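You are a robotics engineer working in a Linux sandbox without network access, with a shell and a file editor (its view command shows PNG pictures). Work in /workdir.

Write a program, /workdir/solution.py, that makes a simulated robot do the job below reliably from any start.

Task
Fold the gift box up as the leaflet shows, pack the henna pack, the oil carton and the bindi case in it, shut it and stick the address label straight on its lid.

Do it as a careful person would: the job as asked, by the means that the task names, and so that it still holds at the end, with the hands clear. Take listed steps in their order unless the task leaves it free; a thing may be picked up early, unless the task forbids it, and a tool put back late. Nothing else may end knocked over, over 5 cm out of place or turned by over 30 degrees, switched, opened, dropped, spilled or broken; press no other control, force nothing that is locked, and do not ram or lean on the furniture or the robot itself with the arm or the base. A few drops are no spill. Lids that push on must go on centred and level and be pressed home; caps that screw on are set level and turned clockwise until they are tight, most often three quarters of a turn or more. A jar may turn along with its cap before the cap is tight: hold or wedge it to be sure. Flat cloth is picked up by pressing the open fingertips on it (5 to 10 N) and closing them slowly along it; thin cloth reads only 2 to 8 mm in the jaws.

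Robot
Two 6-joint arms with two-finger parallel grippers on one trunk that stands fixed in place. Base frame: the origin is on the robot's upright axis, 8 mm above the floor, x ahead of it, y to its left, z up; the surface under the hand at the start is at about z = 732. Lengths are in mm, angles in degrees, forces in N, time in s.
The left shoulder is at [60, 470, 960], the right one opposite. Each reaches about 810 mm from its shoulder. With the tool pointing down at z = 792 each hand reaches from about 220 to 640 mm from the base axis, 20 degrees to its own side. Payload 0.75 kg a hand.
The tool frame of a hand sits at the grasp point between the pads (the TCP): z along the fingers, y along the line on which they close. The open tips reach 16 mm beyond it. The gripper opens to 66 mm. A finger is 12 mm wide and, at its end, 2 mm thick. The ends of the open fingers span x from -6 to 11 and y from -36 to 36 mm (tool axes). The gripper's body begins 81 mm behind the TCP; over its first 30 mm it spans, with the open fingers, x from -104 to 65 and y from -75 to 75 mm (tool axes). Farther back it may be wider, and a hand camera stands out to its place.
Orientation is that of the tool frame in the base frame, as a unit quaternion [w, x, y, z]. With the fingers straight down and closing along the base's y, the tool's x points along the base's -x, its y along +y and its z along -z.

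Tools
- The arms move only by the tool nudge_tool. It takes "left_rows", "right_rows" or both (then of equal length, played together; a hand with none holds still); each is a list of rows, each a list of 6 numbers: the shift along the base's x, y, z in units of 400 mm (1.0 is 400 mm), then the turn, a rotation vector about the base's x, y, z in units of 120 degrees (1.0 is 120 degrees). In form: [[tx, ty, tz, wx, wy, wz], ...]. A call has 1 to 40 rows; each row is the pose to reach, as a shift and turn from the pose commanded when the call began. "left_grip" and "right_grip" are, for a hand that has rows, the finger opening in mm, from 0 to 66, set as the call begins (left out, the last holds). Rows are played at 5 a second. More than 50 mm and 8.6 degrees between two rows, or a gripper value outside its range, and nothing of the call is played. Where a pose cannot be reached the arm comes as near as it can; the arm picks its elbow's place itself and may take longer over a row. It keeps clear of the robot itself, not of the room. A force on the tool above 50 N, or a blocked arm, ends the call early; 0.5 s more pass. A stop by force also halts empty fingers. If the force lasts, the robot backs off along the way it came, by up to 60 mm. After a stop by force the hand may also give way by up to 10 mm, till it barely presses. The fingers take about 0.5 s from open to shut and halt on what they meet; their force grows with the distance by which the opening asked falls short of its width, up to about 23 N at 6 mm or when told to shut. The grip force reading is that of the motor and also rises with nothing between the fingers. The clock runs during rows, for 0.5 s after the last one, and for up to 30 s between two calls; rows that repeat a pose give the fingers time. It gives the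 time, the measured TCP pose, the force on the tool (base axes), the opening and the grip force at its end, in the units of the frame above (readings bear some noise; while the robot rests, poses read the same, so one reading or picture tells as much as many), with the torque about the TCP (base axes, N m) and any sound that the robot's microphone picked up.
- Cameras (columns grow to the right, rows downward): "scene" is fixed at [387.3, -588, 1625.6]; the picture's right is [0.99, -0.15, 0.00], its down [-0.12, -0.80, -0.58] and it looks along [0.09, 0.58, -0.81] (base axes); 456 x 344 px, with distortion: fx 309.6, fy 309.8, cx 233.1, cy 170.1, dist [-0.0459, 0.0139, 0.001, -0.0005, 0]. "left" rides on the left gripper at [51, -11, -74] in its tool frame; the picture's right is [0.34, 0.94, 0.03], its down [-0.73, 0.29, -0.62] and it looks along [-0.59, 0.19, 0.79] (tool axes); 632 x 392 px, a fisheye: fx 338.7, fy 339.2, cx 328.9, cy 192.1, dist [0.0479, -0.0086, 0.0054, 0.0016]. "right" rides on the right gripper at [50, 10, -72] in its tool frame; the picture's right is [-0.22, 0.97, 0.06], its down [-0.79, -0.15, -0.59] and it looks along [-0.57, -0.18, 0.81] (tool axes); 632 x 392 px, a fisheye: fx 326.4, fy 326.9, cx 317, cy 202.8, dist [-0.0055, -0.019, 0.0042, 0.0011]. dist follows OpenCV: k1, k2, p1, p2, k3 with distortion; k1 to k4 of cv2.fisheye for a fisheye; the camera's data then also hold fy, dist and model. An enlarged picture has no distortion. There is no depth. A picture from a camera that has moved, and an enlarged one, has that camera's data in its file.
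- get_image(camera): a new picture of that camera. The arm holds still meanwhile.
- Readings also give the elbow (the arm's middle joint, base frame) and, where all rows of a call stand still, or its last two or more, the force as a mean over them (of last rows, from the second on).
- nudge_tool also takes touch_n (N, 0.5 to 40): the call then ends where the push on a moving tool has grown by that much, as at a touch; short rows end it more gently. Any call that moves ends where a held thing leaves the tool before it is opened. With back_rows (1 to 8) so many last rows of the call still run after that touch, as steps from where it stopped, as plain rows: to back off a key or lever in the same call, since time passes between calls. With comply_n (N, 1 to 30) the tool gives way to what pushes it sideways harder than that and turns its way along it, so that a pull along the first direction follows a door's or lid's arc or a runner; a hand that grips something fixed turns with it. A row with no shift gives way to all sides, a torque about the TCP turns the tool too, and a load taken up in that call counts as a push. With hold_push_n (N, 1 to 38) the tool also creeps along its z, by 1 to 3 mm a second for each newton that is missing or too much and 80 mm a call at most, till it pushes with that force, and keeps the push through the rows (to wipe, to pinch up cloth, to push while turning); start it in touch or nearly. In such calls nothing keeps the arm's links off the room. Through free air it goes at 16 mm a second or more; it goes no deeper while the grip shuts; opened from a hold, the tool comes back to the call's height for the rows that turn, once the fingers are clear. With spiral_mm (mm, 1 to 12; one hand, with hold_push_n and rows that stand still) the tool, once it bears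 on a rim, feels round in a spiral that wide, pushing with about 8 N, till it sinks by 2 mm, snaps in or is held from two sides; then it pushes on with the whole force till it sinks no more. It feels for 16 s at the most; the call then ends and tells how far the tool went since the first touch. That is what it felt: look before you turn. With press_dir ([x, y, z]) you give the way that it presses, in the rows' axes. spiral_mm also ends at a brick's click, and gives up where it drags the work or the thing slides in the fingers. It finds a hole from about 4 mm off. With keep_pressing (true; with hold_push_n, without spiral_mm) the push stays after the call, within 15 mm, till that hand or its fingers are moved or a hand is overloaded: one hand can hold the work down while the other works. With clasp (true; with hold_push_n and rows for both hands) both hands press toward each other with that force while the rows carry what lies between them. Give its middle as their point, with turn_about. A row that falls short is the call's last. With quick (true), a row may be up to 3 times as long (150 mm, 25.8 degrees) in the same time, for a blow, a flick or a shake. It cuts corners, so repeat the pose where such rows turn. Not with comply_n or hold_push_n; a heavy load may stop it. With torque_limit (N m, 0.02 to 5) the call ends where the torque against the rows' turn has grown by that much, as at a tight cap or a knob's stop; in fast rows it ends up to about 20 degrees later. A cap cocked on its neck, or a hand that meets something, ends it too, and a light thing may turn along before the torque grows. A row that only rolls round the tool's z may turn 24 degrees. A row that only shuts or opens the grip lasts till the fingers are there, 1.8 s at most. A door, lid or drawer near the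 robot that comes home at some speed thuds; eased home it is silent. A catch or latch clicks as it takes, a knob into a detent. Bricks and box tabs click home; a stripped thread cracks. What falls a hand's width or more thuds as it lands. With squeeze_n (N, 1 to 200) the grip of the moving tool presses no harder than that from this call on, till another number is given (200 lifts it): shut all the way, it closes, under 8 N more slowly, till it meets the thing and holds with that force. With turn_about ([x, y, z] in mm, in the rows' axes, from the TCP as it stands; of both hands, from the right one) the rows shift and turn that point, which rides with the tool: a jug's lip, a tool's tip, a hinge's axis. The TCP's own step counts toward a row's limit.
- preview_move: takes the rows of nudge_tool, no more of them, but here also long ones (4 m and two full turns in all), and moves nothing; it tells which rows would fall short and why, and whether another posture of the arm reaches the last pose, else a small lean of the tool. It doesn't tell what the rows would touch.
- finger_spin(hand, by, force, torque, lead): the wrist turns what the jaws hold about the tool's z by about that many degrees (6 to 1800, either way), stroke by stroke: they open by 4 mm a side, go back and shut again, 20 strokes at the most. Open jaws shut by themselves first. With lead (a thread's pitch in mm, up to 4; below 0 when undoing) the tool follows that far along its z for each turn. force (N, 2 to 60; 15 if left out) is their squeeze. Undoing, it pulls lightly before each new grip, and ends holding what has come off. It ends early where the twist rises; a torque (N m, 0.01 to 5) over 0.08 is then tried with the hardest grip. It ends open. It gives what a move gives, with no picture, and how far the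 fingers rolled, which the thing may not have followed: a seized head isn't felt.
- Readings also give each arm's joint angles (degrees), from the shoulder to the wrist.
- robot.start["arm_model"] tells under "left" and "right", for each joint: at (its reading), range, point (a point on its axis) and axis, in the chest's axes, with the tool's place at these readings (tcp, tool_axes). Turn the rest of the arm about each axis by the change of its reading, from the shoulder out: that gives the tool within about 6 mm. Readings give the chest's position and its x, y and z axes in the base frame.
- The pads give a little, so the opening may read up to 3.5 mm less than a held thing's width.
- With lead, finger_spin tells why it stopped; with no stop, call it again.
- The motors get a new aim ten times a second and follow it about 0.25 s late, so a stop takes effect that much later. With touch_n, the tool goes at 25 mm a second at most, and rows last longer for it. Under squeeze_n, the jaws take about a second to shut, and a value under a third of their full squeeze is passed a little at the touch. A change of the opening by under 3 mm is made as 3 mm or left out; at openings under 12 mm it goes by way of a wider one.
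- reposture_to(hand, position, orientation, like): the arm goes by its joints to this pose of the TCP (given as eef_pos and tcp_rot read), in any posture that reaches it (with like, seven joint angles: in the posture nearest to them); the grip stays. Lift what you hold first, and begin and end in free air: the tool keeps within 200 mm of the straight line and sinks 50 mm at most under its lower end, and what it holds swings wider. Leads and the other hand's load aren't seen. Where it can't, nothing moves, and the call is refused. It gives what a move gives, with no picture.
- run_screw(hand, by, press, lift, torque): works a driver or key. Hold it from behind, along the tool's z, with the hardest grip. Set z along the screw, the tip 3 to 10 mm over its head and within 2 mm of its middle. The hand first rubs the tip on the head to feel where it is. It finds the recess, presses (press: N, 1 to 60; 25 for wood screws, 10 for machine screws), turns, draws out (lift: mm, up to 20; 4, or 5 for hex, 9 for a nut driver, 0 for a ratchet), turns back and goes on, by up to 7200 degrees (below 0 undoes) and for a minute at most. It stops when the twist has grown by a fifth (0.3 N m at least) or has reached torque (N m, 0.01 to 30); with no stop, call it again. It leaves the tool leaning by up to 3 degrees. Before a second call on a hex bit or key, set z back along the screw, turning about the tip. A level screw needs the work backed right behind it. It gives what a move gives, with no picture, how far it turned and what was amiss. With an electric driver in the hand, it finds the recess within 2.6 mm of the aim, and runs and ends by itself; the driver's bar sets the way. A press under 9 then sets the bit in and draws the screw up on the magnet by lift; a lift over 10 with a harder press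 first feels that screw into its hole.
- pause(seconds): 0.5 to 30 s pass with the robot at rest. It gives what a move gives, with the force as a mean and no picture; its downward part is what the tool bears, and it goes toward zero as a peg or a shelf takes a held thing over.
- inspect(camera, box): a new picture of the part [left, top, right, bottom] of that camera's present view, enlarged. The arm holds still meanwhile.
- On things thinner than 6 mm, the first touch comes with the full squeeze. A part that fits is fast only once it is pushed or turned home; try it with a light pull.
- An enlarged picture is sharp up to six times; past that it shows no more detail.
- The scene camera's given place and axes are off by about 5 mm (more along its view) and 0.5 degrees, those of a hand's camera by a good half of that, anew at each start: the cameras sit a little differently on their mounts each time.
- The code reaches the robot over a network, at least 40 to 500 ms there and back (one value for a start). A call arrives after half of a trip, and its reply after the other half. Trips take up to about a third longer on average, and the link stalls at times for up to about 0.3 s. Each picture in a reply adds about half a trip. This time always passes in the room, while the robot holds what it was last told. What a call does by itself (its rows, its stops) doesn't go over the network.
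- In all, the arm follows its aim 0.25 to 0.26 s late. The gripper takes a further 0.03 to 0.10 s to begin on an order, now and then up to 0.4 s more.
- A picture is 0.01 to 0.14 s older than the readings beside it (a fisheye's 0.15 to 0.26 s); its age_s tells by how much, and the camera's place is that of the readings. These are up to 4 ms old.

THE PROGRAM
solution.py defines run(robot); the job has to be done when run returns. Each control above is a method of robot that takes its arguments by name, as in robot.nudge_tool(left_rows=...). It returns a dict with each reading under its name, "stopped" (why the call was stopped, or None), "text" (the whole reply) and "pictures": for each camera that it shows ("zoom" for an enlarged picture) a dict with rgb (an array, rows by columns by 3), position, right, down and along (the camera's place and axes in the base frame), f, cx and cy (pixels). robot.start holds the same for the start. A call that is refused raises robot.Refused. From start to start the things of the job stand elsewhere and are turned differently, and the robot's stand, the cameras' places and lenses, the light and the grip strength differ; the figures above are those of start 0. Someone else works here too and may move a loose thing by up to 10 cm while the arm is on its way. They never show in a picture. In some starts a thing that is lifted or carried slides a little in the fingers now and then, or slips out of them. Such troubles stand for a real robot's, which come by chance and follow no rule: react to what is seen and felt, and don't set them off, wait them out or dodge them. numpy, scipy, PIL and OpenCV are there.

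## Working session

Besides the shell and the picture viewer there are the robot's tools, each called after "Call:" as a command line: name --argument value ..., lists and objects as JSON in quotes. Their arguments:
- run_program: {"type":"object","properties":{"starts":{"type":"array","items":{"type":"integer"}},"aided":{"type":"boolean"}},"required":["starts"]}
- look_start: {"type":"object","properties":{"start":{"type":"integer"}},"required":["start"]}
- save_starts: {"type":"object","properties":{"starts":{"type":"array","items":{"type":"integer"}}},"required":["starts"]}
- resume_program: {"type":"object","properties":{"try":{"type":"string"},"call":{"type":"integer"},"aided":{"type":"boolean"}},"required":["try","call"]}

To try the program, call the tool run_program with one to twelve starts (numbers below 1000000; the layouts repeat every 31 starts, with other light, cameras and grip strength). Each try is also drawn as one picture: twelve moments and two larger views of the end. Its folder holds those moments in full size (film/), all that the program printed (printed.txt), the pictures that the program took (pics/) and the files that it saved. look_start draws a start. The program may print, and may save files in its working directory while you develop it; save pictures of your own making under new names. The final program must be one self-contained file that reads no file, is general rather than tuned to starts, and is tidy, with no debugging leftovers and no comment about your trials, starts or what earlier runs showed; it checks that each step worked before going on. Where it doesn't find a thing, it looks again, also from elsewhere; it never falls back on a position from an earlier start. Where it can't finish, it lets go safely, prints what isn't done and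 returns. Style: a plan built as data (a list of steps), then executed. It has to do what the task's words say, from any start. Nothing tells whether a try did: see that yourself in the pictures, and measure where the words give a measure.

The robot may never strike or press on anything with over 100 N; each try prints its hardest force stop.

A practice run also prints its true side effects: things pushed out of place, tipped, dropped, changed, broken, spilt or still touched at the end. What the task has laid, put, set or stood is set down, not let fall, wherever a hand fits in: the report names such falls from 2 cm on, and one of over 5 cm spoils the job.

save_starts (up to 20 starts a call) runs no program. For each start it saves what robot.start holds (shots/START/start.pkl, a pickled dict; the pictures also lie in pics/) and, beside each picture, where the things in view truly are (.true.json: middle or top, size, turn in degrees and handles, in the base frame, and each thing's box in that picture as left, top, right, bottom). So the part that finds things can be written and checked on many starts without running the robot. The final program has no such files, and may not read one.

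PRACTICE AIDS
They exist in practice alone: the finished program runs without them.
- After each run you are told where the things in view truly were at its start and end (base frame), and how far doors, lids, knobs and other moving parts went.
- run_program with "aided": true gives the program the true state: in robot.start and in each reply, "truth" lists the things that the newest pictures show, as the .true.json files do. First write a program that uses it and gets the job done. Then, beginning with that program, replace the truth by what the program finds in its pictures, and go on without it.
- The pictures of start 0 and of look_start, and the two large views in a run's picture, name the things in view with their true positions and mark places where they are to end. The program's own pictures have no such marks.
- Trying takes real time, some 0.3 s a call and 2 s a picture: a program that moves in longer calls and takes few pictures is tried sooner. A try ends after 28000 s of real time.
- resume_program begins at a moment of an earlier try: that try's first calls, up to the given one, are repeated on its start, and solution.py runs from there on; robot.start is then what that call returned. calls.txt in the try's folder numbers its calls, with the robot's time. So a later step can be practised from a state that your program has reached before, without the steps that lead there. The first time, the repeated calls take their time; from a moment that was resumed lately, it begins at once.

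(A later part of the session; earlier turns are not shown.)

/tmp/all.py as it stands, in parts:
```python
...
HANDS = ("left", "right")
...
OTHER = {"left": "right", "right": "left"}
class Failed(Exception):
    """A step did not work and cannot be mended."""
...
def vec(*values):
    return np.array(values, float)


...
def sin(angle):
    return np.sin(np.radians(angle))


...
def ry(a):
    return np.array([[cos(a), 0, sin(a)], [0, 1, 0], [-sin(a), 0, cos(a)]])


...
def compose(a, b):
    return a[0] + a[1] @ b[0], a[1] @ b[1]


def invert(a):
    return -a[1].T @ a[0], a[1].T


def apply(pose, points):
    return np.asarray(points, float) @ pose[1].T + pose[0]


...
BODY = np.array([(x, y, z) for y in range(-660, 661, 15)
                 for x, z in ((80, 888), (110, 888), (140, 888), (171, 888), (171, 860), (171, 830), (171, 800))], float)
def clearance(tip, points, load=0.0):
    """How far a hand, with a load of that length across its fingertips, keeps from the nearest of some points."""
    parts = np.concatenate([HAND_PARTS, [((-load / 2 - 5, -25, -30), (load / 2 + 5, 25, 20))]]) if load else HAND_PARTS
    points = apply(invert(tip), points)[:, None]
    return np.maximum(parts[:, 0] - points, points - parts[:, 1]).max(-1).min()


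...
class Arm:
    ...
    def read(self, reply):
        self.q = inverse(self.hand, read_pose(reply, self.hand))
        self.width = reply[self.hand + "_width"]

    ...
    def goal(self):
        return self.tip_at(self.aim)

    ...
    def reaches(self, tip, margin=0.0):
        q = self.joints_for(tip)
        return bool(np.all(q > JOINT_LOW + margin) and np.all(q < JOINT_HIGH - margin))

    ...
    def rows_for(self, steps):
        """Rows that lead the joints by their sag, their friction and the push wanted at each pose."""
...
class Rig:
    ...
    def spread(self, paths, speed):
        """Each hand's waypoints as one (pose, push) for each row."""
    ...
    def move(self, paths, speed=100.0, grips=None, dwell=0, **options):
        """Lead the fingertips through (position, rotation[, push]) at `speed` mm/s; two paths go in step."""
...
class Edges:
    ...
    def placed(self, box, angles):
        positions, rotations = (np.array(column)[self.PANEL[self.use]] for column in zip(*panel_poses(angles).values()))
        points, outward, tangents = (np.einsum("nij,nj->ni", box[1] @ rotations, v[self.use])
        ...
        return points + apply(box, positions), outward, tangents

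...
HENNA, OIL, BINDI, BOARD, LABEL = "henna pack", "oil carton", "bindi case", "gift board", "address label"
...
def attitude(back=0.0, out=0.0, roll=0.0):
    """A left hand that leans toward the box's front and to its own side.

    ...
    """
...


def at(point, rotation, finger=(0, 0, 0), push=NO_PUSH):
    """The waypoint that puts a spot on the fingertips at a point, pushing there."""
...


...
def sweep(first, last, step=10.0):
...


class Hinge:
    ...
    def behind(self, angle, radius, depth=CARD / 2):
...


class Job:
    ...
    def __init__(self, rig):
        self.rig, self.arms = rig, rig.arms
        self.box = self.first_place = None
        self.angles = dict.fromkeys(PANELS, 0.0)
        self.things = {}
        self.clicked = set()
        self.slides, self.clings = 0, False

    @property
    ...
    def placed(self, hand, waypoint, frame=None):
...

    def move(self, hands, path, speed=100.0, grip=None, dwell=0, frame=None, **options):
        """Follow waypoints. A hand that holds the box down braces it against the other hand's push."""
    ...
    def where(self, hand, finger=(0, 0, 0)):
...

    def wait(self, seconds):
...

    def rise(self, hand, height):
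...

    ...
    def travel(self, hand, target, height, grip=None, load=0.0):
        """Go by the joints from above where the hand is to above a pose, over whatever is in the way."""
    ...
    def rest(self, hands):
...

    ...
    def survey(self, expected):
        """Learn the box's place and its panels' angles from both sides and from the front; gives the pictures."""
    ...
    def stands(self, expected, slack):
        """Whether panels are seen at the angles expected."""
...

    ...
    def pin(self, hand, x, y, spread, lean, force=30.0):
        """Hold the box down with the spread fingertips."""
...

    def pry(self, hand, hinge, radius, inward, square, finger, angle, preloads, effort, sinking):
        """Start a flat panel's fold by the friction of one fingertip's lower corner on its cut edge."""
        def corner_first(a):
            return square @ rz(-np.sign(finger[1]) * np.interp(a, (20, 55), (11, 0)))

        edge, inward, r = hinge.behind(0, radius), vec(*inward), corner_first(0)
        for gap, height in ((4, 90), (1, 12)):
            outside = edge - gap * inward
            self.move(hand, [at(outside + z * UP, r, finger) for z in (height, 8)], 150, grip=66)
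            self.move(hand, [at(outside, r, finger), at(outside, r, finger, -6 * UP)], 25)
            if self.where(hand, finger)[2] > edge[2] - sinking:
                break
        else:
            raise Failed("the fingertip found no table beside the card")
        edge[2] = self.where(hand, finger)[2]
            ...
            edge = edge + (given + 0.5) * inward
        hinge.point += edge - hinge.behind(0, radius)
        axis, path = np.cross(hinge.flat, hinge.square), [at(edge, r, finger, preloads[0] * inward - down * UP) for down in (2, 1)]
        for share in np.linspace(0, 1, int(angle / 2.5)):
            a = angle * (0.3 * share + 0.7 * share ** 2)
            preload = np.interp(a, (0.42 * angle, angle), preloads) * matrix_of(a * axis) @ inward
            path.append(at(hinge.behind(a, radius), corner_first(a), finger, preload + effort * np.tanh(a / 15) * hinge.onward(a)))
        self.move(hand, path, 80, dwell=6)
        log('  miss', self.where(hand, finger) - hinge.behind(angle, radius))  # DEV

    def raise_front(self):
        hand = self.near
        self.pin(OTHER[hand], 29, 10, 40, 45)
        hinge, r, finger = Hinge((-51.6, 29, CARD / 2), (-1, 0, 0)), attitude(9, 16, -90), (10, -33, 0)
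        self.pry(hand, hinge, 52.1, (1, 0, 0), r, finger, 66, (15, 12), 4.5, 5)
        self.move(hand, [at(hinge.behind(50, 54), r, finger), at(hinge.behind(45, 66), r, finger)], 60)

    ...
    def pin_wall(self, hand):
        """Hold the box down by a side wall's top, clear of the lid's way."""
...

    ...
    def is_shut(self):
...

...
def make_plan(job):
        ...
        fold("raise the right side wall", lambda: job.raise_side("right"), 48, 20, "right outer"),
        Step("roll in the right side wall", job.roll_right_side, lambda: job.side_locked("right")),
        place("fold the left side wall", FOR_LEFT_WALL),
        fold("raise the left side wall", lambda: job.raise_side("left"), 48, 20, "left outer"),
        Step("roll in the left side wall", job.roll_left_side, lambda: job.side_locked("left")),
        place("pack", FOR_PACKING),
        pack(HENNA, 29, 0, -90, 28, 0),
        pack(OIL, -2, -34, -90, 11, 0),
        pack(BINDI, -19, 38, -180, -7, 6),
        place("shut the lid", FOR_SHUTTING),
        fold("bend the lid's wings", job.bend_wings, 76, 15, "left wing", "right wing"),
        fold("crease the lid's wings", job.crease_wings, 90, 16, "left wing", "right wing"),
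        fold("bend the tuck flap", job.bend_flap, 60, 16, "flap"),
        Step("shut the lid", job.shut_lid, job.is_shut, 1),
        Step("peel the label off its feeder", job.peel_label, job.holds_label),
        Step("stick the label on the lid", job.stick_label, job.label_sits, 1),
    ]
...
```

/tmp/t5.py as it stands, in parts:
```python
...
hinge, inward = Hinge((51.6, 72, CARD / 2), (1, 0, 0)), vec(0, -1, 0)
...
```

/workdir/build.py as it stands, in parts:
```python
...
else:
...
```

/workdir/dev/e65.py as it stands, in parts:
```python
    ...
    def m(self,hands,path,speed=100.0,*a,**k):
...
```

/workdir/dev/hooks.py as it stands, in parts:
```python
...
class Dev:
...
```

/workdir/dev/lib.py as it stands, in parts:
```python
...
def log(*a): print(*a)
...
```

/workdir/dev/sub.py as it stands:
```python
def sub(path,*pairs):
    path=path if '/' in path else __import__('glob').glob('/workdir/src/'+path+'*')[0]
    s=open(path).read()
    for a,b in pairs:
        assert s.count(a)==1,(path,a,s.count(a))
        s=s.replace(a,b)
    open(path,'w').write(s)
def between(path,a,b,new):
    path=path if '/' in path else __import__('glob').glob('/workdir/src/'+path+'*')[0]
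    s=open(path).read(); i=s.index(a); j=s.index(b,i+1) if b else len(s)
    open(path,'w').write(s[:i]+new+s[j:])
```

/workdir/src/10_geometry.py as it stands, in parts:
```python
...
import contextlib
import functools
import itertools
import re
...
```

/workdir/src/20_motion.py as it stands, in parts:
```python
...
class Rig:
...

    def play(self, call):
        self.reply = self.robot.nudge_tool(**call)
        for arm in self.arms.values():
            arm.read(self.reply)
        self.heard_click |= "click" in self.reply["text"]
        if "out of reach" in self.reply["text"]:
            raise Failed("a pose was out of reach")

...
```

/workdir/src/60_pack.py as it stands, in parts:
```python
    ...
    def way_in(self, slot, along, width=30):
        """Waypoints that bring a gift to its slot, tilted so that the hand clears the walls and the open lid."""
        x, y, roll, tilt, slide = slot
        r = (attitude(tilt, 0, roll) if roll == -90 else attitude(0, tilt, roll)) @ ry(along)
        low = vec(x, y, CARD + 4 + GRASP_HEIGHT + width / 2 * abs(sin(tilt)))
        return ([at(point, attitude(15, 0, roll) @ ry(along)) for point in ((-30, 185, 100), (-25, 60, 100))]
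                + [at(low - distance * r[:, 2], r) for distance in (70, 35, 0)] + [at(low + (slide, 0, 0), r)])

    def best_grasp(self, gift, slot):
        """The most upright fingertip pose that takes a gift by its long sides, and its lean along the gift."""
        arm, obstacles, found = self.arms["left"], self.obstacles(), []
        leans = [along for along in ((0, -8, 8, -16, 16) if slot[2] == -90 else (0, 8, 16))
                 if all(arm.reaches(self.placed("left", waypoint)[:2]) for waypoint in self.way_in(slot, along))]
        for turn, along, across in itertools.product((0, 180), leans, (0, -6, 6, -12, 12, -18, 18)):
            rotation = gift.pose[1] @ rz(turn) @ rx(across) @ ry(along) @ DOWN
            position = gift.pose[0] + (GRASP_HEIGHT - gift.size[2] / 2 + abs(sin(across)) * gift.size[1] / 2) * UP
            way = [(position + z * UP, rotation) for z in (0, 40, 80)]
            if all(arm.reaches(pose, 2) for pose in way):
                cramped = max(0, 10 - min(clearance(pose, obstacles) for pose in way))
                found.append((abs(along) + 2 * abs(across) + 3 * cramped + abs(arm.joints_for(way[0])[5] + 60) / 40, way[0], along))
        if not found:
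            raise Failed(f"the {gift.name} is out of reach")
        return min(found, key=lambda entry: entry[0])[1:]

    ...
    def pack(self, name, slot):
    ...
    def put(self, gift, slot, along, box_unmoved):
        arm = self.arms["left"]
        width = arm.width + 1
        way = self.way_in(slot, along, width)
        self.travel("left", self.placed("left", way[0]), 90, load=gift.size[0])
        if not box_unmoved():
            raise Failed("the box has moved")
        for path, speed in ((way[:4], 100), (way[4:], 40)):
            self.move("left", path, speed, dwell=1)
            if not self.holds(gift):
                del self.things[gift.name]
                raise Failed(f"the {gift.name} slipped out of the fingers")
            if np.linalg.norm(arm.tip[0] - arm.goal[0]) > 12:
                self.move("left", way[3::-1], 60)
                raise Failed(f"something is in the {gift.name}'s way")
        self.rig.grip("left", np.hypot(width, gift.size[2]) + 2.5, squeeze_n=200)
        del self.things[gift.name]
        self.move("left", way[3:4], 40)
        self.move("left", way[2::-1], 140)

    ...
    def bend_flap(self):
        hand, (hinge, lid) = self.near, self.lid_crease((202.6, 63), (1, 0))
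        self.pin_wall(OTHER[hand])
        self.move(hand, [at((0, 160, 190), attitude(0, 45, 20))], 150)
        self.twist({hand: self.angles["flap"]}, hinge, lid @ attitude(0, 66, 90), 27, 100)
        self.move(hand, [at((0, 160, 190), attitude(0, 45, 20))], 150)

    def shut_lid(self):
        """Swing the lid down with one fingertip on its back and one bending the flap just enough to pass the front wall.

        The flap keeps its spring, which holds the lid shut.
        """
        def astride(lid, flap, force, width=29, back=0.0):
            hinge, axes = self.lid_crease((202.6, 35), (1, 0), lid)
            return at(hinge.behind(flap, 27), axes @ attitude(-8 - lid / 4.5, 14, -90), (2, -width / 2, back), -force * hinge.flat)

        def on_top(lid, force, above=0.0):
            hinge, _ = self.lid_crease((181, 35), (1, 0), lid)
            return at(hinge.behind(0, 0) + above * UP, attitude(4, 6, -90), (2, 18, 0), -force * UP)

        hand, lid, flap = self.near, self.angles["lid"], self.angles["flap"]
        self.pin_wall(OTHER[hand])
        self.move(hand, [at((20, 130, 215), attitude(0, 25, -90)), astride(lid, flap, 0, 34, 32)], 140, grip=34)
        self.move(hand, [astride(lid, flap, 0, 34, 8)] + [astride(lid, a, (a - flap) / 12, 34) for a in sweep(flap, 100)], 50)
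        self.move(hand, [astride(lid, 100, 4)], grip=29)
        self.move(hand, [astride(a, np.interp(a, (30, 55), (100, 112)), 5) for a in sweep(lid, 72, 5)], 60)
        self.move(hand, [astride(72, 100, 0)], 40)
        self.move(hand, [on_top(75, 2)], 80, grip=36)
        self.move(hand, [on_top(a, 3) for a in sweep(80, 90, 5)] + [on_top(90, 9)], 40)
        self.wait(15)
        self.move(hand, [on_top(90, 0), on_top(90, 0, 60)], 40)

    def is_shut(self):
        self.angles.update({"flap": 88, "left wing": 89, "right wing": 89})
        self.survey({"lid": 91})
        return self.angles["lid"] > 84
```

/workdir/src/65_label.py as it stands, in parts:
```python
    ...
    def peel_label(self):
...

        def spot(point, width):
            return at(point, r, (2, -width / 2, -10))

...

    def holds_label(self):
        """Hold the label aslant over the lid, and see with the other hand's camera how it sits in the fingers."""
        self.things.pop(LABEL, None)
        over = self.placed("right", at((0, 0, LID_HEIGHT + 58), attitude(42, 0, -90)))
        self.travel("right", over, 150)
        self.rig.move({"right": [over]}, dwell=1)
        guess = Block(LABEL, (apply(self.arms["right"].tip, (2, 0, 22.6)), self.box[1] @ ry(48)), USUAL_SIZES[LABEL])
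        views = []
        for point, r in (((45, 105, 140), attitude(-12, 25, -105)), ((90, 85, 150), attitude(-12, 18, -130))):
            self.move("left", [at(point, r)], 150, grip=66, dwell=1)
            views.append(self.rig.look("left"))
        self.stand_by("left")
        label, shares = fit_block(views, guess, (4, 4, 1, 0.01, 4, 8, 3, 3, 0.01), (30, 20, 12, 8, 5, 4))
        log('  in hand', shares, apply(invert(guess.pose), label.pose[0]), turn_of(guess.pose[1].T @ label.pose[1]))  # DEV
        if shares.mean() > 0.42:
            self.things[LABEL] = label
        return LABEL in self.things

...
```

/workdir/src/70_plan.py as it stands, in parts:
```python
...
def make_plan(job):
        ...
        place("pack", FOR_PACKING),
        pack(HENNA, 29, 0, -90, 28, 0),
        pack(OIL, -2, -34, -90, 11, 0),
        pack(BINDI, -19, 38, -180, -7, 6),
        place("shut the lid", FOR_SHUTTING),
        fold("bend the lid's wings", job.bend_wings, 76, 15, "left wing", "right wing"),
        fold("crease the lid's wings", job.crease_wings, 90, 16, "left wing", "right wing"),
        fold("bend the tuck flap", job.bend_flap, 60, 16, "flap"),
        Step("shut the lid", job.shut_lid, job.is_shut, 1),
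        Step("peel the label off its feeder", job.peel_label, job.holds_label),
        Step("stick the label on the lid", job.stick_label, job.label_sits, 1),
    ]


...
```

Call:
resume_program --try "087_start39" --call 90 --aided true

```text
start 39: the program ran to its end; ended at 318 s after 83 calls; force stops 0; side effects: bk box is still touched; picture: runs/088_start39/film.png
truly, at the start (base frame, mm): gift box middle [335.0, 2.0, 751.0], turned -88.0 degrees; henna pack middle [397.0, 277.0, 766.0], turned -52.0 degrees; gift box inside top [339.0, 2.0, 752.0], turned -88.0 degrees; oil carton middle [489.0, 335.0, 768.0], turned 27.0 degrees; bindi case middle [554.0, 380.0, 765.0], turned 37.0 degrees; address label middle [341.0, -351.0, 825.0], turned -93.0 degrees; gift box right outer wall middle [339.0, -113.0, 751.0], turned to -0.0 degrees (shut 90.0, open 0.0); gift box right back ear middle [415.0, -103.0, 751.0], turned to 0.0 degrees (shut 90.0, open 0.0); gift box back wall middle [413.0, 4.0, 751.0], turned to -0.0 degrees (shut 90.0, open 0.0); gift box right wall top middle [340.0, -143.0, 751.0], turned to -0.0 degrees (shut 90.0, open 0.0); gift box right front ear middle [262.0, -108.0, 751.0], turned to -0.0 degrees (shut 90.0, open 0.0); gift box front wall middle [257.0, -1.0, 751.0], turned to 0.0 degrees (shut 90.0, open 0.0); gift box right inner wall middle [341.0, -172.0, 751.0], turned to -0.0 degrees (shut 90.0, open 0.0); gift box right lid wing middle [493.0, -90.0, 751.0], turned to 0.0 degrees (shut 90.0, open 0.0); gift box lid middle [489.0, 7.0, 751.0], turned to -0.0 degrees (shut 90.0, open 0.0); gift box left outer wall middle [331.0, 117.0, 751.0], turned to -0.0 degrees (shut 90.0, open 0.0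)
truly, at the end (base frame, mm): gift box middle [369.0, 29.0, 751.0], turned -87.0 degrees; henna pack middle [397.0, 277.0, 766.0], turned -52.0 degrees; gift box inside top [373.0, 29.0, 752.0], turned -87.0 degrees; oil carton middle [489.0, 335.0, 768.0], turned 27.0 degrees; bindi case middle [554.0, 380.0, 765.0], turned 37.0 degrees; address label middle [341.0, -351.0, 825.0], turned -93.0 degrees; gift box front wall middle [292.0, 25.0, 751.0], turned to -0.0 degrees (shut 90.0, open 0.0); gift box back wall middle [447.0, 33.0, 751.0], turned to 0.0 degrees (shut 90.0, open 0.0); gift box right outer wall middle [375.0, -86.0, 751.0], turned to 0.4 degrees (shut 90.0, open 0.0); gift box left front ear middle [287.0, 132.0, 751.0], turned to 0.0 degrees (shut 90.0, open 0.0); gift box right back ear middle [451.0, -74.0, 751.0], turned to 0.2 degrees (shut 90.0, open 0.0); gift box right front ear middle [298.0, -82.0, 751.0], turned to 0.2 degrees (shut 90.0, open 0.0); gift box left outer wall middle [363.0, 144.0, 751.0], turned to 0.1 degrees (shut 90.0, open 0.0); gift box right wall top middle [377.0, -116.0, 751.0], turned to 0.1 degrees (shut 90.0, open 0.0); gift box lid middle [524.0, 37.0, 751.0], turned to -0.0 degrees (shut 90.0, open 0.0); gift box left back ear middle [440.0, 140.0, 751.0], turned to 0.1 degrees (shut 90.0, open 0.0)
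truly, parts that move: gift box right outer wall turns from 90 (shut) to 0 (open) degrees: -0 at the start, -0 to 0.4 on the way, 0.4 at the end; gift box right back ear turns from 90 (shut) to 0 (open) degrees: 0 at the start, 0 to 0.2 on the way, 0.2 at the end; gift box back wall turns from 90 (shut) to 0 (open) degrees: -0 at the start, -0 to -0 on the way, 0 at the end; gift box right wall top turns from 90 (shut) to 0 (open) degrees: -0 at the start, -0 to 0.1 on the way, 0.1 at the end; gift box right front ear turns from 90 (shut) to 0 (open) degrees: -0 at the start, -0 to 0.2 on the way, 0.2 at the end; gift box front wall turns from 90 (shut) to 0 (open) degrees: 0 at the start, 0 to 14.1 on the way, -0 at the end; gift box right inner wall turns from 90 (shut) to 0 (open) degrees: -0 at the start, -0 to -0 on the way, -0 at the end; gift box right lid wing turns from 90 (shut) to 0 (open) degrees: 0 at the start, 0 to 0 on the way, 0 at the end
```

```bash
cd /workdir && grep RESULT runs/088*/log.txt
```

```text
RESULT VAR 9 16 -90 15 F0 0.0
   RESULT F 5 f[-12.6, -2.5, -5.3] e[-0.2 -0.3 -2.9] | F 14 f[-12.4, -3.3, -4.5] e[-0.8 -0.6 -3.8]
RESULT VAR 9 16 -105 15 F0 -0.0
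   RESULT F 6 f[-11.7, -2.6, -4.6] e[ 0.5 -0.8 -1.7] | F 14 f[-12.1, -3.0, -5.6] e[-0.  -0.7 -3.9]
RESULT VAR 9 16 -90 10 F0 0.0
   RESULT F 6 f[-8.9, -1.1, -5.1] e[ 0.3  0.5 -1.9] | F -0 f[-0.4, -0.3, -2.8] e[29.2  8.4  3.3]
RESULT VAR 9 16 -90 21 F0 -0.0
   RESULT F 4 f[-17.2, -1.6, -4.9] e[-0.4  0.  -3.3] | F 14 f[-16.8, -3.6, -3.6] e[-0.9 -0.1 -4.1]
RESULT VAR 2 16 -90 15 F0 0.1
   RESULT F 4 f[-12.7, -1.2, -5.2] e[-0.5 -0.3 -3.3] | F 14 f[-14.1, -3.3, -5.3] e[-0.7 -0.3 -3.6]
RESULT VAR 16 16 -90 15 F0 -0.0
   RESULT F 5 f[-15.1, -1.2, -5.1] e[-0.1  0.4 -2.7] | F 13 f[-13.2, -1.8, -6.0] e[-1.2  0.1 -4.6]
RESULT VAR 9 28 -90 15 F0 -0.0
   RESULT F 4 f[-13.3, -0.9, -5.3] e[-0.5  0.4 -4.1] | F 13 f[-14.3, -1.1, -4.8] e[-1.1  0.3 -4.1]
RESULT VAR 9 5 -90 15 F0 -0.0
   RESULT F 5 f[-14.5, -3.3, -3.8] e[-0.7 -0.7 -2.2] | F 14 f[-14.0, -2.9, -5.4] e[-1.3 -1.3 -3.9]
RESULT VAR 9 16 -120 15 F0 0.0
   RESULT F 5 f[-13.3, -1.3, -3.8] e[ 0.2  0.9 -3.2] | F 13 f[-13.1, -2.6, -4.7] e[-0.8  0.8 -4.7]
RESULT VAR 9 16 -79 15 F0 0.0
   RESULT F 0 f[1.6, -2.6, -3.0] e[41.7 11.3  6.7] | F 0 f[0.5, -1.4, -2.8] e[39.6 11.   5.2]
RESULT VAR 9 16 -105 10 F0 0.0
   RESULT F 4 f[-10.4, 0.5, -4.2] e[-0.2  1.2 -4. ] | F 0 f[0.7, 0.4, -2.0] e[28.8  8.7  3.1]
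RESULT VAR 2 16 -105 15 F0 0.0
   RESULT F 4 f[-13.2, 0.0, -4.7] e[-0.2  1.2 -4.1] | F 12 f[-13.0, -1.4, -5.5] e[-0.7  1.3 -5.7]
```

```bash
cd /workdir && python3 - <<'E'
exec(open('/workdir/dev/sub.py').read())
sub('56',("        edge, inward, r = hinge.behind(0, radius), vec(*inward), corner_first(0)\n","        edge, inward, r, preloads = hinge.behind(0, radius), vec(*inward), corner_first(0), self.firmness * vec(*preloads)\n"),
("""        log('  miss', self.where(hand, finger) - hinge.behind(angle, radius))  # DEV
""","""        log('  miss', self.where(hand, finger) - hinge.behind(angle, radius))  # DEV
        slipped = (self.where(hand, finger) - hinge.behind(angle, radius)) @ inward > 5
        self.firmness = min(1.45, self.firmness + 0.25 * slipped)
"""),
("self.pin(OTHER[hand], 29, 10, 40, 45)","self.pin(OTHER[hand], 29, 10, 40, 45, force=35)"),("66, (15, 12), 4.5, 5)","66, (17, 14), 4.5, 5)"))
sub('50',("        self.slides, self.clings = 0, False\n","        self.slides, self.clings, self.firmness = 0, False, 1.0\n"))
sub('60',("""        r = (attitude(tilt, 0, roll) if roll == -90 else attitude(0, tilt, roll)) @ ry(along)
""","""        r = attitude(tilt, 0, roll) @ ry(along) if roll == -90 else attitude(8, tilt, roll)
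"""),
("""        return ([at(point, attitude(15, 0, roll) @ ry(along)) for point in ((-30, 185, 100), (-25, 60, 100))]
                + [at(low - distance * r[:, 2], r) for distance in (70, 35, 0)] + [at(low + (slide, 0, 0), r)])
""","""        return ([at(point, attitude(15, 0, roll) @ ry(along * (roll == -90))) for point in ((-30, 185, 100), (-25, 60, 100))]
                + [at(low - distance * r[:, 2] + (shift, 0, 0), r) for distance, shift in ((70, slide), (35, slide), (12, 0), (0, 0), (0, slide))])
"""),
("(0, -8, 8, -16, 16) if slot[2] == -90 else (0, 8, 16))","(0, -8, 8, -16, 16) if slot[2] == -90 else (8, 0, 16))"),
("found.append((abs(along) + 2","found.append((abs(along - leans[0]) + 2"),
("""        if not box_unmoved():
            raise Failed("the box has moved")
        for path, speed in ((way[:4], 100), (way[4:], 40)):""","""        if not box_unmoved():
            raise Failed("the box has moved")
        for path, speed in ((way[:1], 100), (way[1:4], 100), (way[4:], 40)):"""),
("""                self.move("left", way[3::-1], 60)
""","""                self.rise("left", 100)
"""))
sub('70',("pack(BINDI, -19, 38, -180, -7, 6)","pack(BINDI, -19, 38, -180, -7, 12)"))
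E
python3 - <<'E'
exec(open('/workdir/dev/lib.py').read())
print((attitude(0,0,-180)@ry(8))[:,2],attitude(8,0,-180)[:,2])
E
grep -n "rise(\"left\", 100)" -B8 -A8 src/60_pack.py
```

```text
[ 0.14  0.   -0.99] [ 0.14 -0.   -0.99]
93-        if not box_unmoved():
94-            raise Failed("the box has moved")
95-        for path, speed in ((way[:1], 100), (way[1:4], 100), (way[4:], 40)):
96-            self.move("left", path, speed, dwell=1)
97-            if not self.holds(gift):
98-                del self.things[gift.name]
99-                raise Failed(f"the {gift.name} slipped out of the fingers")
100-            if np.linalg.norm(arm.tip[0] - arm.goal[0]) > 12:
101:                self.rise("left", 100)
102-                raise Failed(f"something is in the {gift.name}'s way")
103-        self.rig.grip("left", np.hypot(width, gift.size[2]) + 2.5, squeeze_n=200)
104-        del self.things[gift.name]
105-        self.move("left", way[3:4], 40)
106-        self.move("left", way[2::-1], 140)
107-
108-    def packed(self, name):
109-        """Whether a gift's colour shows in the box."""
```

```bash
cd /workdir && python3 - <<'E'
exec(open('/workdir/dev/sub.py').read())
sub('60',("""                self.rise("left", 100)
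""","""                self.move("left", way[3::-1], 60)
"""))
E
cat > dev/e64.py <<'E'
import copy
def experiment(job):
    Dev.quiet=True
    job.rest(HANDS)
    edge=compose(job.things[LABEL].pose, (vec(-15, 0, 0), np.eye(3)))
    def spot(point,width,lean,out=0,depth=10): return job.placed('right',at(point, attitude(lean,out,-90), (2, -width / 2, -depth)),edge)
    job.travel('right',spot((-32,0,40),66,6),105)
    for lean,out in ((15,0),(12,0),(9,0),(6,0),(4,0),(12,15),(12,-15),(12,30),(12,-30)):
        s='RESULT lean %d out %d:'%(lean,out)
        for dx in (10,0,-10,-20,-30,-45):
            tip=spot((-32+dx,0,1),66,lean,out,min(10,66*sin(lean)-2))
            arm=copy.deepcopy(job.arms['right'])
            rows=arm.rows_for(job.rig.spread({'right':[tip]},150)['right'])
            t=job.rig.robot.preview_move(right_rows=rows)['text']
            s+=' %d:%s(%.0f)'%(dx,'X' if 'short' in t or 'out of reach' in t else 'ok',clearance(tip[:2],BODY))
            if dx in(10,-45) and lean==15: log('TEXT',t[:400])
        log(s)
E
python3 build.py e64 087_start46 s25
```

```text
resume 087_start46 call 594
```

Call:
resume_program --try "087_start46" --call 594 --aided true

```text
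start 46: the program ran to its end; ended at 1317 s after 57 calls; force stops 0; side effects: none; picture: runs/089_start46/film.png
truly, at the start (base frame, mm): gift box middle [342.0, -157.0, 739.0], turned -71.0 degrees; henna pack middle [603.0, 229.0, 754.0], turned -87.0 degrees; gift box inside top [346.0, -155.0, 741.0], turned -71.0 degrees; oil carton middle [532.0, 176.0, 758.0], turned -164.0 degrees; bindi case middle [452.0, 160.0, 754.0], turned -164.0 degrees; address label middle [273.0, -430.0, 813.0], turned -88.0 degrees; gift box left inner wall middle [284.0, 7.0, 739.0], turned to -0.0 degrees (shut 90.0, open 0.0); gift box left wall top middle [294.0, -20.0, 739.0], turned to -0.0 degrees (shut 90.0, open 0.0); gift box left back ear middle [379.0, -30.0, 739.0], turned to 0.0 degrees (shut 90.0, open 0.0); gift box left outer wall middle [304.0, -48.0, 739.0], turned to -0.0 degrees (shut 90.0, open 0.0); gift box right outer wall middle [380.0, -265.0, 739.0], turned to -0.0 degrees (shut 90.0, open 0.0); gift box left lid wing middle [457.0, -14.0, 739.0], turned to 0.0 degrees (shut 90.0, open 0.0); gift box right front ear middle [305.0, -283.0, 739.0], turned to -0.0 degrees (shut 90.0, open 0.0); gift box right wall top middle [390.0, -293.0, 739.0], turned to -0.0 degrees (shut 90.0, open 0.0); gift box front wall middle [269.0, -182.0, 739.0], turned to 0.0 degrees (shut 90.0, open 0.0); gift box right inner wall middle [400.0, -321.0, 739.0], turned to -0.0 degrees (shut 90.0, open 0.0)
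truly, at the end (base frame, mm): gift box middle [393.0, -1.0, 739.0], turned -93.0 degrees; henna pack middle [424.0, -4.0, 749.0], turned -91.0 degrees; gift box inside top [397.0, -2.0, 741.0], turned -93.0 degrees; oil carton middle [387.0, -33.0, 753.0], turned 86.0 degrees; bindi case middle [371.0, 38.0, 749.0], turned -3.0 degrees; address label middle [273.0, -430.0, 813.0], turned -88.0 degrees; label feeder middle [316.0, -429.0, 775.0], turned -88.0 degrees; gift box right front ear middle [358.0, -85.0, 765.0], turned to 89.4 degrees (shut 90.0, open 0.0); gift box right wall top middle [388.0, -86.0, 793.0], turned to 84.3 degrees (shut 90.0, open 0.0); gift box right outer wall middle [388.0, -90.0, 766.0], turned to 89.5 degrees (shut 90.0, open 0.0); gift box left wall top middle [397.0, 84.0, 793.0], turned to 82.9 degrees (shut 90.0, open 0.0); gift box right inner wall middle [388.0, -83.0, 767.0], turned to 94.9 degrees (shut 90.0, open 0.0); gift box right lid wing middle [387.0, -79.0, 779.0], turned to 88.5 degrees (shut 90.0, open 0.0); gift board middle [535.0, 198.0, 742.0], turned -60.0 degrees; gift box left front ear middle [368.0, 85.0, 765.0], turned to 89.4 degrees (shut 90.0, open 0.0); gift box right back ear middle [417.0, -88.0, 764.0], turned to 89.4 degrees (shut 90.0, open 0.0)
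truly, parts that move: gift box left inner wall turns from 90 (shut) to 0 (open) degrees: -0 at the start, -0 to 110.8 on the way, 96.2 at the end; gift box left wall top turns from 90 (shut) to 0 (open) degrees: -0 at the start, -1.1 to 98.5 on the way, 82.9 at the end; gift box left back ear turns from 90 (shut) to 0 (open) degrees: 0 at the start, -5.7 to 150.8 on the way, 89.4 at the end; gift box left outer wall turns from 90 (shut) to 0 (open) degrees: -0 at the start, -0.3 to 90.5 on the way, 89.5 at the end; gift box right outer wall turns from 90 (shut) to 0 (open) degrees: -0 at the start, -0 to 91.2 on the way, 89.5 at the end; gift box left lid wing turns from 90 (shut) to 0 (open) degrees: 0 at the start, -24.8 to 143.8 on the way, 88.5 at the end; gift box right front ear turns from 90 (shut) to 0 (open) degrees: -0 at the start, -4.6 to 155.2 on the way, 89.4 at the end; gift box right wall top turns from 90 (shut) to 0 (open) degrees: -0 at the start, -0.3 to 98.5 on the way, 84.3 at the end
```

```bash
cd /workdir && grep -A2 "TEXT" runs/089*/log.txt | cut -c1-400| grep -v RESULT; grep RESULT runs/089*/log.txt
```

```text
TEXT every row is in reach
TEXT right hand would fall short: row 2, 3 (row 2: the arm would meet the robot's body; short by 8.0 mm and 1.0 degrees; no clear posture reaches the last pose from here)
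RESULT lean 15 out 0: 10:ok(-3) 0:ok(-3) -10:X(-1) -20:X(-7) -30:X(-17) -45:X(-15)
RESULT lean 12 out 0: 10:ok(1) 0:ok(-1) -10:X(-1) -20:X(-5) -30:X(-14) -45:X(-15)
RESULT lean 9 out 0: 10:ok(6) 0:ok(2) -10:ok(3) -20:X(-6) -30:X(-12) -45:X(-13)
RESULT lean 6 out 0: 10:ok(10) 0:ok(8) -10:ok(7) -20:X(-3) -30:X(-11) -45:X(-13)
RESULT lean 4 out 0: 10:ok(13) 0:ok(12) -10:ok(10) -20:ok(0) -30:X(-10) -45:X(-15)
RESULT lean 12 out 15: 10:ok(2) 0:ok(-5) -10:X(-4) -20:X(-4) -30:X(-14) -45:X(-18)
RESULT lean 12 out -15: 10:ok(-0) 0:ok(-9) -10:X(-7) -20:X(-6) -30:X(-15) -45:X(-18)
RESULT lean 12 out 30: 10:ok(1) 0:X(-8) -10:X(-13) -20:X(-12) -30:X(-15) -45:X(-18)
RESULT lean 12 out -30: 10:ok(-2) 0:ok(-11) -10:ok(-13) -20:ok(-15) -30:X(-17) -45:X(-21)
```

```bash
cd /workdir && head -20 src/10_geometry.py && python3 - <<'E'
exec(open('/workdir/dev/sub.py').read())
between('65',"        def spot(point, width):","    def holds_label",'''        def spot(point, width, angle=0):
            """Till the label has risen, the hook goes no deeper than keeps the other finger above the feeder."""
            depth = np.interp(angle, (25, 58), (min(10, 66 * sin(lean) - 3), 10))
            return at(point, attitude(lean, 0, -90), (2, -width / 2, -depth))

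        lean = 9
        self.travel("right", self.placed("right", spot((-20, 0, 45), 66), edge), 105)
        for lean in (15, 12, 9, 7, 5):
            if self.rig.would_reach("right", self.placed("right", spot((-34, 0, 0), 66), edge)):
                break
        self.move("right", [spot((-31, 0, z), 66) for z in (25, 1)], 60, dwell=1, frame=edge)
        self.move("right", [spot(hinge.behind(a, 23 - a / 40, 0), 66, a) for a in sweep(0, 58)], 25, dwell=1, frame=edge)
        for width, dwell in ((44, 0), (22, 0), (0, 4)):
            self.move("right", [spot(hinge.behind(58, 21.5, 0), width, 58)], 55, width, dwell, edge)
        self.move("right", [spot(point, 0, 58) for point in ((0, 0, 45), (15, 0, 75), (25, 0, 110))], 30, frame=edge)

''')
sub('20',("    def play(self, call):",'''    def would_reach(self, hand, pose):
        """Ask the robot whether a hand can go straight to a pose."""
        arm = copy.copy(self.arms[hand])
        if not arm.reaches(pose[:2], 2):
            return False
        rows = arm.rows_for(self.spread({hand: [pose]}, 150)[hand])
        return "fall short" not in self.robot.preview_move(**{hand + "_rows": rows})["text"]

    def play(self, call):'''))
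sub('10',("import functools\n","import copy\nimport functools\n"))
E
cat src/37_track.py; cat dev/dryfull.py | head -60; cat D
```

```text
"""Fold a roll-end gift box, pack three gifts in it, shut it and label its lid.

Lengths are in mm and angles in degrees. A pose is a pair (position, rotation matrix).
The box frame has its origin on the table under the middle of the box's floor,
x from the front wall to the back wall, y to the left and z up.
"""
import collections
import contextlib
import functools
import itertools
import re

import cv2
import numpy as np
from scipy import ndimage as ndi
from scipy.optimize import least_squares
from scipy.spatial.transform import Rotation

HANDS = ("left", "right")
SIDE = {"left": 1.0, "right": -1.0}


def within(polygon, points):
    """Which points lie inside a flat polygon."""
    a = np.asarray(polygon, float)
    b, x, y = np.roll(a, -1, 0), points[:, :1], points[:, 1:2]
    crossings = ((a[:, 1] > y) != (b[:, 1] > y)) & (x < a[:, 0] + (y - a[:, 1]) * (b[:, 0] - a[:, 0]) / (b[:, 1] - a[:, 1] + 1e-9))
    return crossings.sum(1) % 2 == 1


class Edges:
    """Those points on the panels' rims at which a view should show pink card ending."""

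    RIMS = [edge_points(outline, 5, 4) for *_, outline in PANELS.values()]
    PANEL = np.concatenate([np.full(len(points), i) for i, (points, _) in enumerate(RIMS)])
    POINTS, OUTWARD = (np.vstack(column) for column in zip(*RIMS))
    CUT = ~within(OUTLINE, POINTS + OUTWARD) | ((np.abs(np.abs(POINTS[:, 0]) - 53.3) < 1.1) & (np.abs(POINTS[:, 1]) > 88))
    CLEAR = 0.022

    def __init__(self, view, box, angles):
        self.view = view
        poses = [compose(box, pose) for pose in panel_poses(angles).values()]
        eyes = np.array([apply(invert(pose), view.pose[0]) for pose in poses])
        sight = unit(eyes[self.PANEL] - self.POINTS)
        self.points, self.use = self.POINTS + CARD * UP * (sight[:, 2:] > 0), slice(None)
        points, outward, _ = self.placed(box, angles)
        hidden, backed = np.abs(sight[:, 2]) < 0.15, np.zeros(len(points), bool)
        for i, (pose, eye, (*_, outline)) in enumerate(zip(poses, eyes, PANELS.values())):
            for reach in (-1.5, 3.5):
                ray = apply(invert(pose), points + reach * outward) - eye
                share = (CARD * (eye[2] > 0) - eye[2]) / (ray[:, 2] + 1e-9)
                hit = within(outline, eye + share[:, None] * ray) & (share > 0) & (self.PANEL != i)
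                hidden |= hit & ((1 - share) * np.linalg.norm(ray, axis=1) > 1)
                backed |= hit & (reach > 0)
        cut_face = self.CUT & (np.sum(sight * self.OUTWARD, 1) > 0.3)
        self.use = np.flatnonzero(~hidden & (cut_face | ~backed) & (apply(invert(view.pose), points)[:, 2] > 20))

    def placed(self, box, angles):
        positions, rotations = (np.array(column)[self.PANEL[self.use]] for column in zip(*panel_poses(angles).values()))
        points, outward, tangents = (np.einsum("nij,nj->ni", box[1] @ rotations, v[self.use])
                                     for v in (self.points, self.OUTWARD, np.cross(UP, self.OUTWARD)))
        return points + apply(box, positions), outward, tangents

    def evidence(self, box, angles):
        """For each point: up to 1 where its edge shows, down to -1 where it is missing, 0 where the robot hides it."""
        if not len(self.use):
            return np.zeros(0)
        fading = self.view.fading(*self.view.rims(*self.placed(box, angles)), np.arange(-2.0, 3)).max(1)
        return np.nan_to_num(np.clip((fading / self.CLEAR - 1) / 0.6, -1, 1))


def agreement(views, box, angles):
    return np.concatenate([Edges(view, box, angles).evidence(box, angles) for view in views])


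def search_box(views, box, angles):
    """Rough place of a box that has been pushed aside."""
    shifts = np.array(list(itertools.product(range(-120, 121, 6), range(-120, 121, 6), (0,))))
    images, found = [view.pinkness() for view in views], []
    for turn in range(-30, 31, 5):
        turned, scores = (box[0], rz(turn) @ box[1]), np.zeros(len(shifts))
        for view, image in zip(views, images):
            points, outward, _ = Edges(view, turned, angles).placed(turned, angles)
            inner, outer = (sample(image, view.project((points + d * outward)[::2] + shifts[:, None])) for d in (-5, 5))
            scores += np.nan_to_num(np.clip(inner - outer, -0.1, 0.1)).sum(1)
        found.append((scores.max(), scores.argmax(), turn))
    _, best, turn = max(found)
    return box[0] + shifts[best], rz(turn) @ box[1]


def refine_box(views, box, angles, free, reaches=(12, 8, 5, 3, 3)):
    """Fit the box's place and the angles of the free panels to the nearest edges."""
    def state(x):
        return (box[0] + vec(*x[:2], 0), rz(x[2]) @ box[1]), dict(angles, **{name: angles.get(name, 0) + d for name, d in zip(free, x[3:])})

    x = np.zeros(3 + len(free))
    for reach in reaches:
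        matches, offsets = [], np.arange(-reach - 1, reach + 1.01, 0.5)
        for view in views:
            edges = Edges(view, *state(x))
            if len(edges.use):
                pixels, across = view.rims(*edges.placed(*state(x)))
                shift, strength = strongest(np.sqrt(np.nan_to_num(view.fading(pixels, across, offsets))), offsets, reach)
                found = strength ** 2 > Edges.CLEAR
                edges.use = edges.use[found]
                matches.append((edges, (pixels + across * shift[:, None])[found], across[found]))

        def misfit(x):
            rows = [np.sum((edges.view.project(edges.placed(*state(x))[0]) - target) * across, 1) for edges, target, across in matches]
            return np.concatenate(rows + [x / 8])

        x = least_squares(misfit, x, loss="cauchy", f_scale=max(0.8, reach / 5), max_nfev=6).x
    return state(x)


def track_box(views, box, angles, ranges):
    """The box's place and its panels' angles, of which those named may lie anywhere in their ranges."""
    for _ in range(2):
        box, angles = refine_box(views, box, angles, [], (12, 7, 4))
        for name, (low, high) in ranges.items():
            best = max(sweep(low, high, 5), key=lambda a: agreement(views, box, dict(angles, **{name: a})).sum() - abs(a - angles.get(name, 0)) / 40)
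            angles = dict(angles, **{name: best})
    refined = refine_box(views, box, angles, list(ranges), (5, 3, 3))
    return refined if agreement(views, *refined).sum() > agreement(views, box, angles).sum() - 20 else (box, angles)
import sys; ARGS=sys.argv[1:]; sys.argv=['x']
exec(open('/workdir/dev/dry.py').read())
refine_box=lambda v,b,a,f:(b,a); agreement=lambda *a:np.ones(3)
import traceback,os
def track_box(v,b,a,r): return b,a
def agreement(*a): return np.ones(9)
def search_block(v,name,*a): return TB[name]
def match_block(v,name,*a): return TB[name]
def fit_block(v,g,*a): return g,np.ones(len(v))
Job.holds=lambda s,g:(setattr(s.arms['left'],'width',g.size[1]-1) or True)
Job.watch_box=lambda s:(s.move("right", [at((-15, 270, 150), attitude(10, 28, -90))], 150, grip=66, dwell=1) or (lambda:True))
Job.packed=lambda s,n:bool(list(itertools.islice(s.look_round('left',s.box[0],270),2)))
_ls=Job.label_sits; Job.label_sits=lambda s:_ls(s) or True
if os.environ.get("HOOK"): Job.hooked=lambda *a:True
def one(n):
    global TB
    import io,contextlib; buf=io.StringIO()
    with contextlib.redirect_stdout(buf):
        T=start_truth(n); b=T['gift box']; job=dry_job(*b['centre'][:2],b['yaw']+90,b['centre'][2]-1.5); job.first_place=job.box
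        if glob.glob('/workdir/runs/055_start%d'%n): T=pickle.load(open('/workdir/runs/055_start%d/views.pkl'%n,'rb'))[-1]['truth']
        TB={g:true_block(g,T) for g in GOODS+(BOARD,LABEL) if g in T}
        if len(TB)<5: return '%d incomplete'%n
        if abs(wrap(yaw_of(TB[LABEL].pose)))>90: TB[LABEL].pose=TB[LABEL].pose[0],TB[LABEL].pose[1]@rz(180)
        P=[]
        for i,s in enumerate(make_plan(job)):
            if i==0: continue
            try: s.action(); s.check()
            except Exception: print(i,traceback.format_exc()[-600:]); break
            if 'room' in s.title: P.append('%s %.0f'%(job.box[0][:2].round(),yaw_of(job.box)))
    return '== %d %s\n'%(n,P)+'\n'.join(dict.fromkeys(buf.getvalue().split('\n')))
from multiprocessing import Pool
print(''.join(Pool(2).map(one,eval(ARGS[0]))))
#!/bin/bash
cd /workdir; python3 dev/dryfull.py "${1:-list(range(20))}" 2>&1 | grep -v "shut_lid . card.*rail\|fold_ears.*wing\|raise_side.*lid\|drag_box.*cam\|watch\|hands 7 rail\|raise_side R card -13 cam" | sed 's/[0-9]* incomplete//g' | awk 'NF' | cut -c1-120 | head -${2:-40}
```

```bash
cd /workdir && cat > /tmp/g.py <<'E'
exec(open('/workdir/dev/lib.py').read())
import re
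for d in sorted(glob.glob('runs/08[57]*')):
    R=pickle.load(open(d+'/rec.pkl','rb')); L=open(d+'/log.txt').read()
    cp={int(m[0]):int(m[1]) for m in re.findall(r'checkpoint s(\d+) call (\d+)',L)}
    if 24 not in cp: continue
    r=[r for r in R if r['call']>cp[24]][8]; s=d[14:]
    for h in HANDS:
        a=r['arms'][h]; g=apply(invert(r['box']),a['goal'][0])
        if g[0]<-30: s+=' %s %.1f F %.0f'%(h,a['tip'][0][2]-a['goal'][0][2],r['o'][h+'_contact_force'][2])
    T={}
    for r in R:
        if r['call']<=cp[24]+12: T.update({t['name']:t for t in r['o'].get('truth') or []})
    print(s,re.findall(r'lid \d+/\d+',L.split('#### 24')[1])[:2], 'flapmax',max(t['now'] for r in R for t in r['o'].get('truth') or [] if t['name']=='gift box tuck flap'))
E
python3 /tmp/g.py
```

```text
12 left -3.7 F 12 ['lid 90/92', 'lid 90/92'] flapmax 113.4
14 left -2.1 F 10 ['lid 90/92', 'lid 85/92'] flapmax 117.3
18 left 0.4 F 11 ['lid 85/92', 'lid 90/92'] flapmax 114.5
19 right -1.9 F 12 ['lid 87/91', 'lid 90/92'] flapmax 117.4
32 left -1.8 F 10 ['lid 90/91', 'lid 90/92'] flapmax 119.8
33 right -3.2 F 9 ['lid 85/91', 'lid 90/92'] flapmax 119.9
34 right -4.0 F 6 ['lid 90/92', 'lid 85/92'] flapmax 115.9
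44 left -3.1 F 14 ['lid 90/92'] flapmax 113.2
31 left -3.1 F 8 ['lid 90/92', 'lid 90/92'] flapmax 116.1
35 right -1.9 F 7 ['lid 88/91', 'lid 87/92'] flapmax 117.5
36 left -3.4 F 9 ['lid 87/91', 'lid 87/92'] flapmax 115.9
37 right -2.8 F 8 ['lid 90/92', 'lid 90/92'] flapmax 117.4
38 left -2.9 F 11 ['lid 90/92', 'lid 85/92'] flapmax 117.0
40 right 6.9 F 19 ['lid 83/83'] flapmax 119.1
41 right -4.3 F 7 ['lid 90/91', 'lid 85/92'] flapmax 113.1
42 left -2.4 F 11 ['lid 90/92', 'lid 90/92'] flapmax 115.5
46 right 8.4 F 21 ['lid 97/83'] flapmax 116.9
47 right -2.6 F 7 ['lid 90/92', 'lid 90/92'] flapmax 113.7
48 right -1.0 F 13 ['lid 90/91', 'lid 85/92'] flapmax 125.1
```

```bash
cd /workdir && python3 - <<'E'
exec(open('/workdir/dev/sub.py').read())
sub('60',("""        self.wait(15)
""","""        self.pressed_home = self.arms[hand].tip[0][2] - self.arms[hand].goal[0][2] < 3.5
        self.wait(15)
"""),
("""        self.pin_wall(OTHER[hand])
        self.move(hand, [at((20, 130, 215)""","""        if lid > 60:
            raise Failed("something in the box keeps the lid from closing")
        self.pin_wall(OTHER[hand])
        self.move(hand, [at((20, 130, 215)"""))
between('60',"    def is_shut(self):",None,'''    def is_shut(self):
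        """Whether the lid was felt to go all the way down and is seen to stay there."""
        pressed_home, self.pressed_home = self.pressed_home, False
        if pressed_home:
            self.angles.update({"flap": 88, "left wing": 89, "right wing": 89})
            if self.stands({"lid": 91}, 15):
                return True
        self.survey({"lid": 50, "flap": 70})
        return False
''')
sub('50',("        self.slides, self.clings, self.firmness = 0, False, 1.0\n","        self.slides, self.firmness = 0, 1.0\n        self.clings = self.pressed_home = False\n"))
E
sed -i 's/^if os.environ.get("HOOK")/Rig.would_reach=lambda *a:True\nif os.environ.get("HOOK")/' dev/dryfull.py; ./D "[0,4,9,15,16,17]"; python3 build.py full
```

```text
== 0 ['[375.  40.] 0', '[375.  40.] 0', '[375.  40.] 0', '[375.  40.] 0']
  pry/raise_front L hands 8 rail/mount 21
== 4 ['[381. -90.] -8', '[ 363. -100.] 4', '[375.   0.] 0', '[375.   0.] 0']
  pry/raise_front L hands 8 mount/rail 21
== 9 ['[375.  45.] 0', '[375.   0.] 0', '[375.   0.] 0', '[375.   0.] 0']
  pry/raise_front L hands 8 rail/mount 21
== 15 ['[369. -80.] 0', '[369. -80.] 0', '[375.   0.] 0', '[375.   0.] 0']
  pry/raise_front L hands 8 mount/rail 21
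  peel_label R plate -8 rail 3
  peel_label R plate -6 rail 0
  peel_label R plate 0 rail 0
== 16 ['[363. -80.] 4', '[363. -80.] 4', '[363. -25.] -8', '[363. -25.] -8']
  pry/raise_front L hands 8 mount/rail 21
== 17 ['[393.  95.] 0', '[375.   0.] 0', '[375.   0.] 0', '[375.   0.] 0']
  pry/raise_front L hands 8 rail/mount 21
```

```bash
cd /workdir && sed -i 's/job.shut_lid, job.is_shut, 1)/job.shut_lid, job.is_shut, 2)/' src/70_plan.py && python3 build.py full
```

```text
(no output)
```

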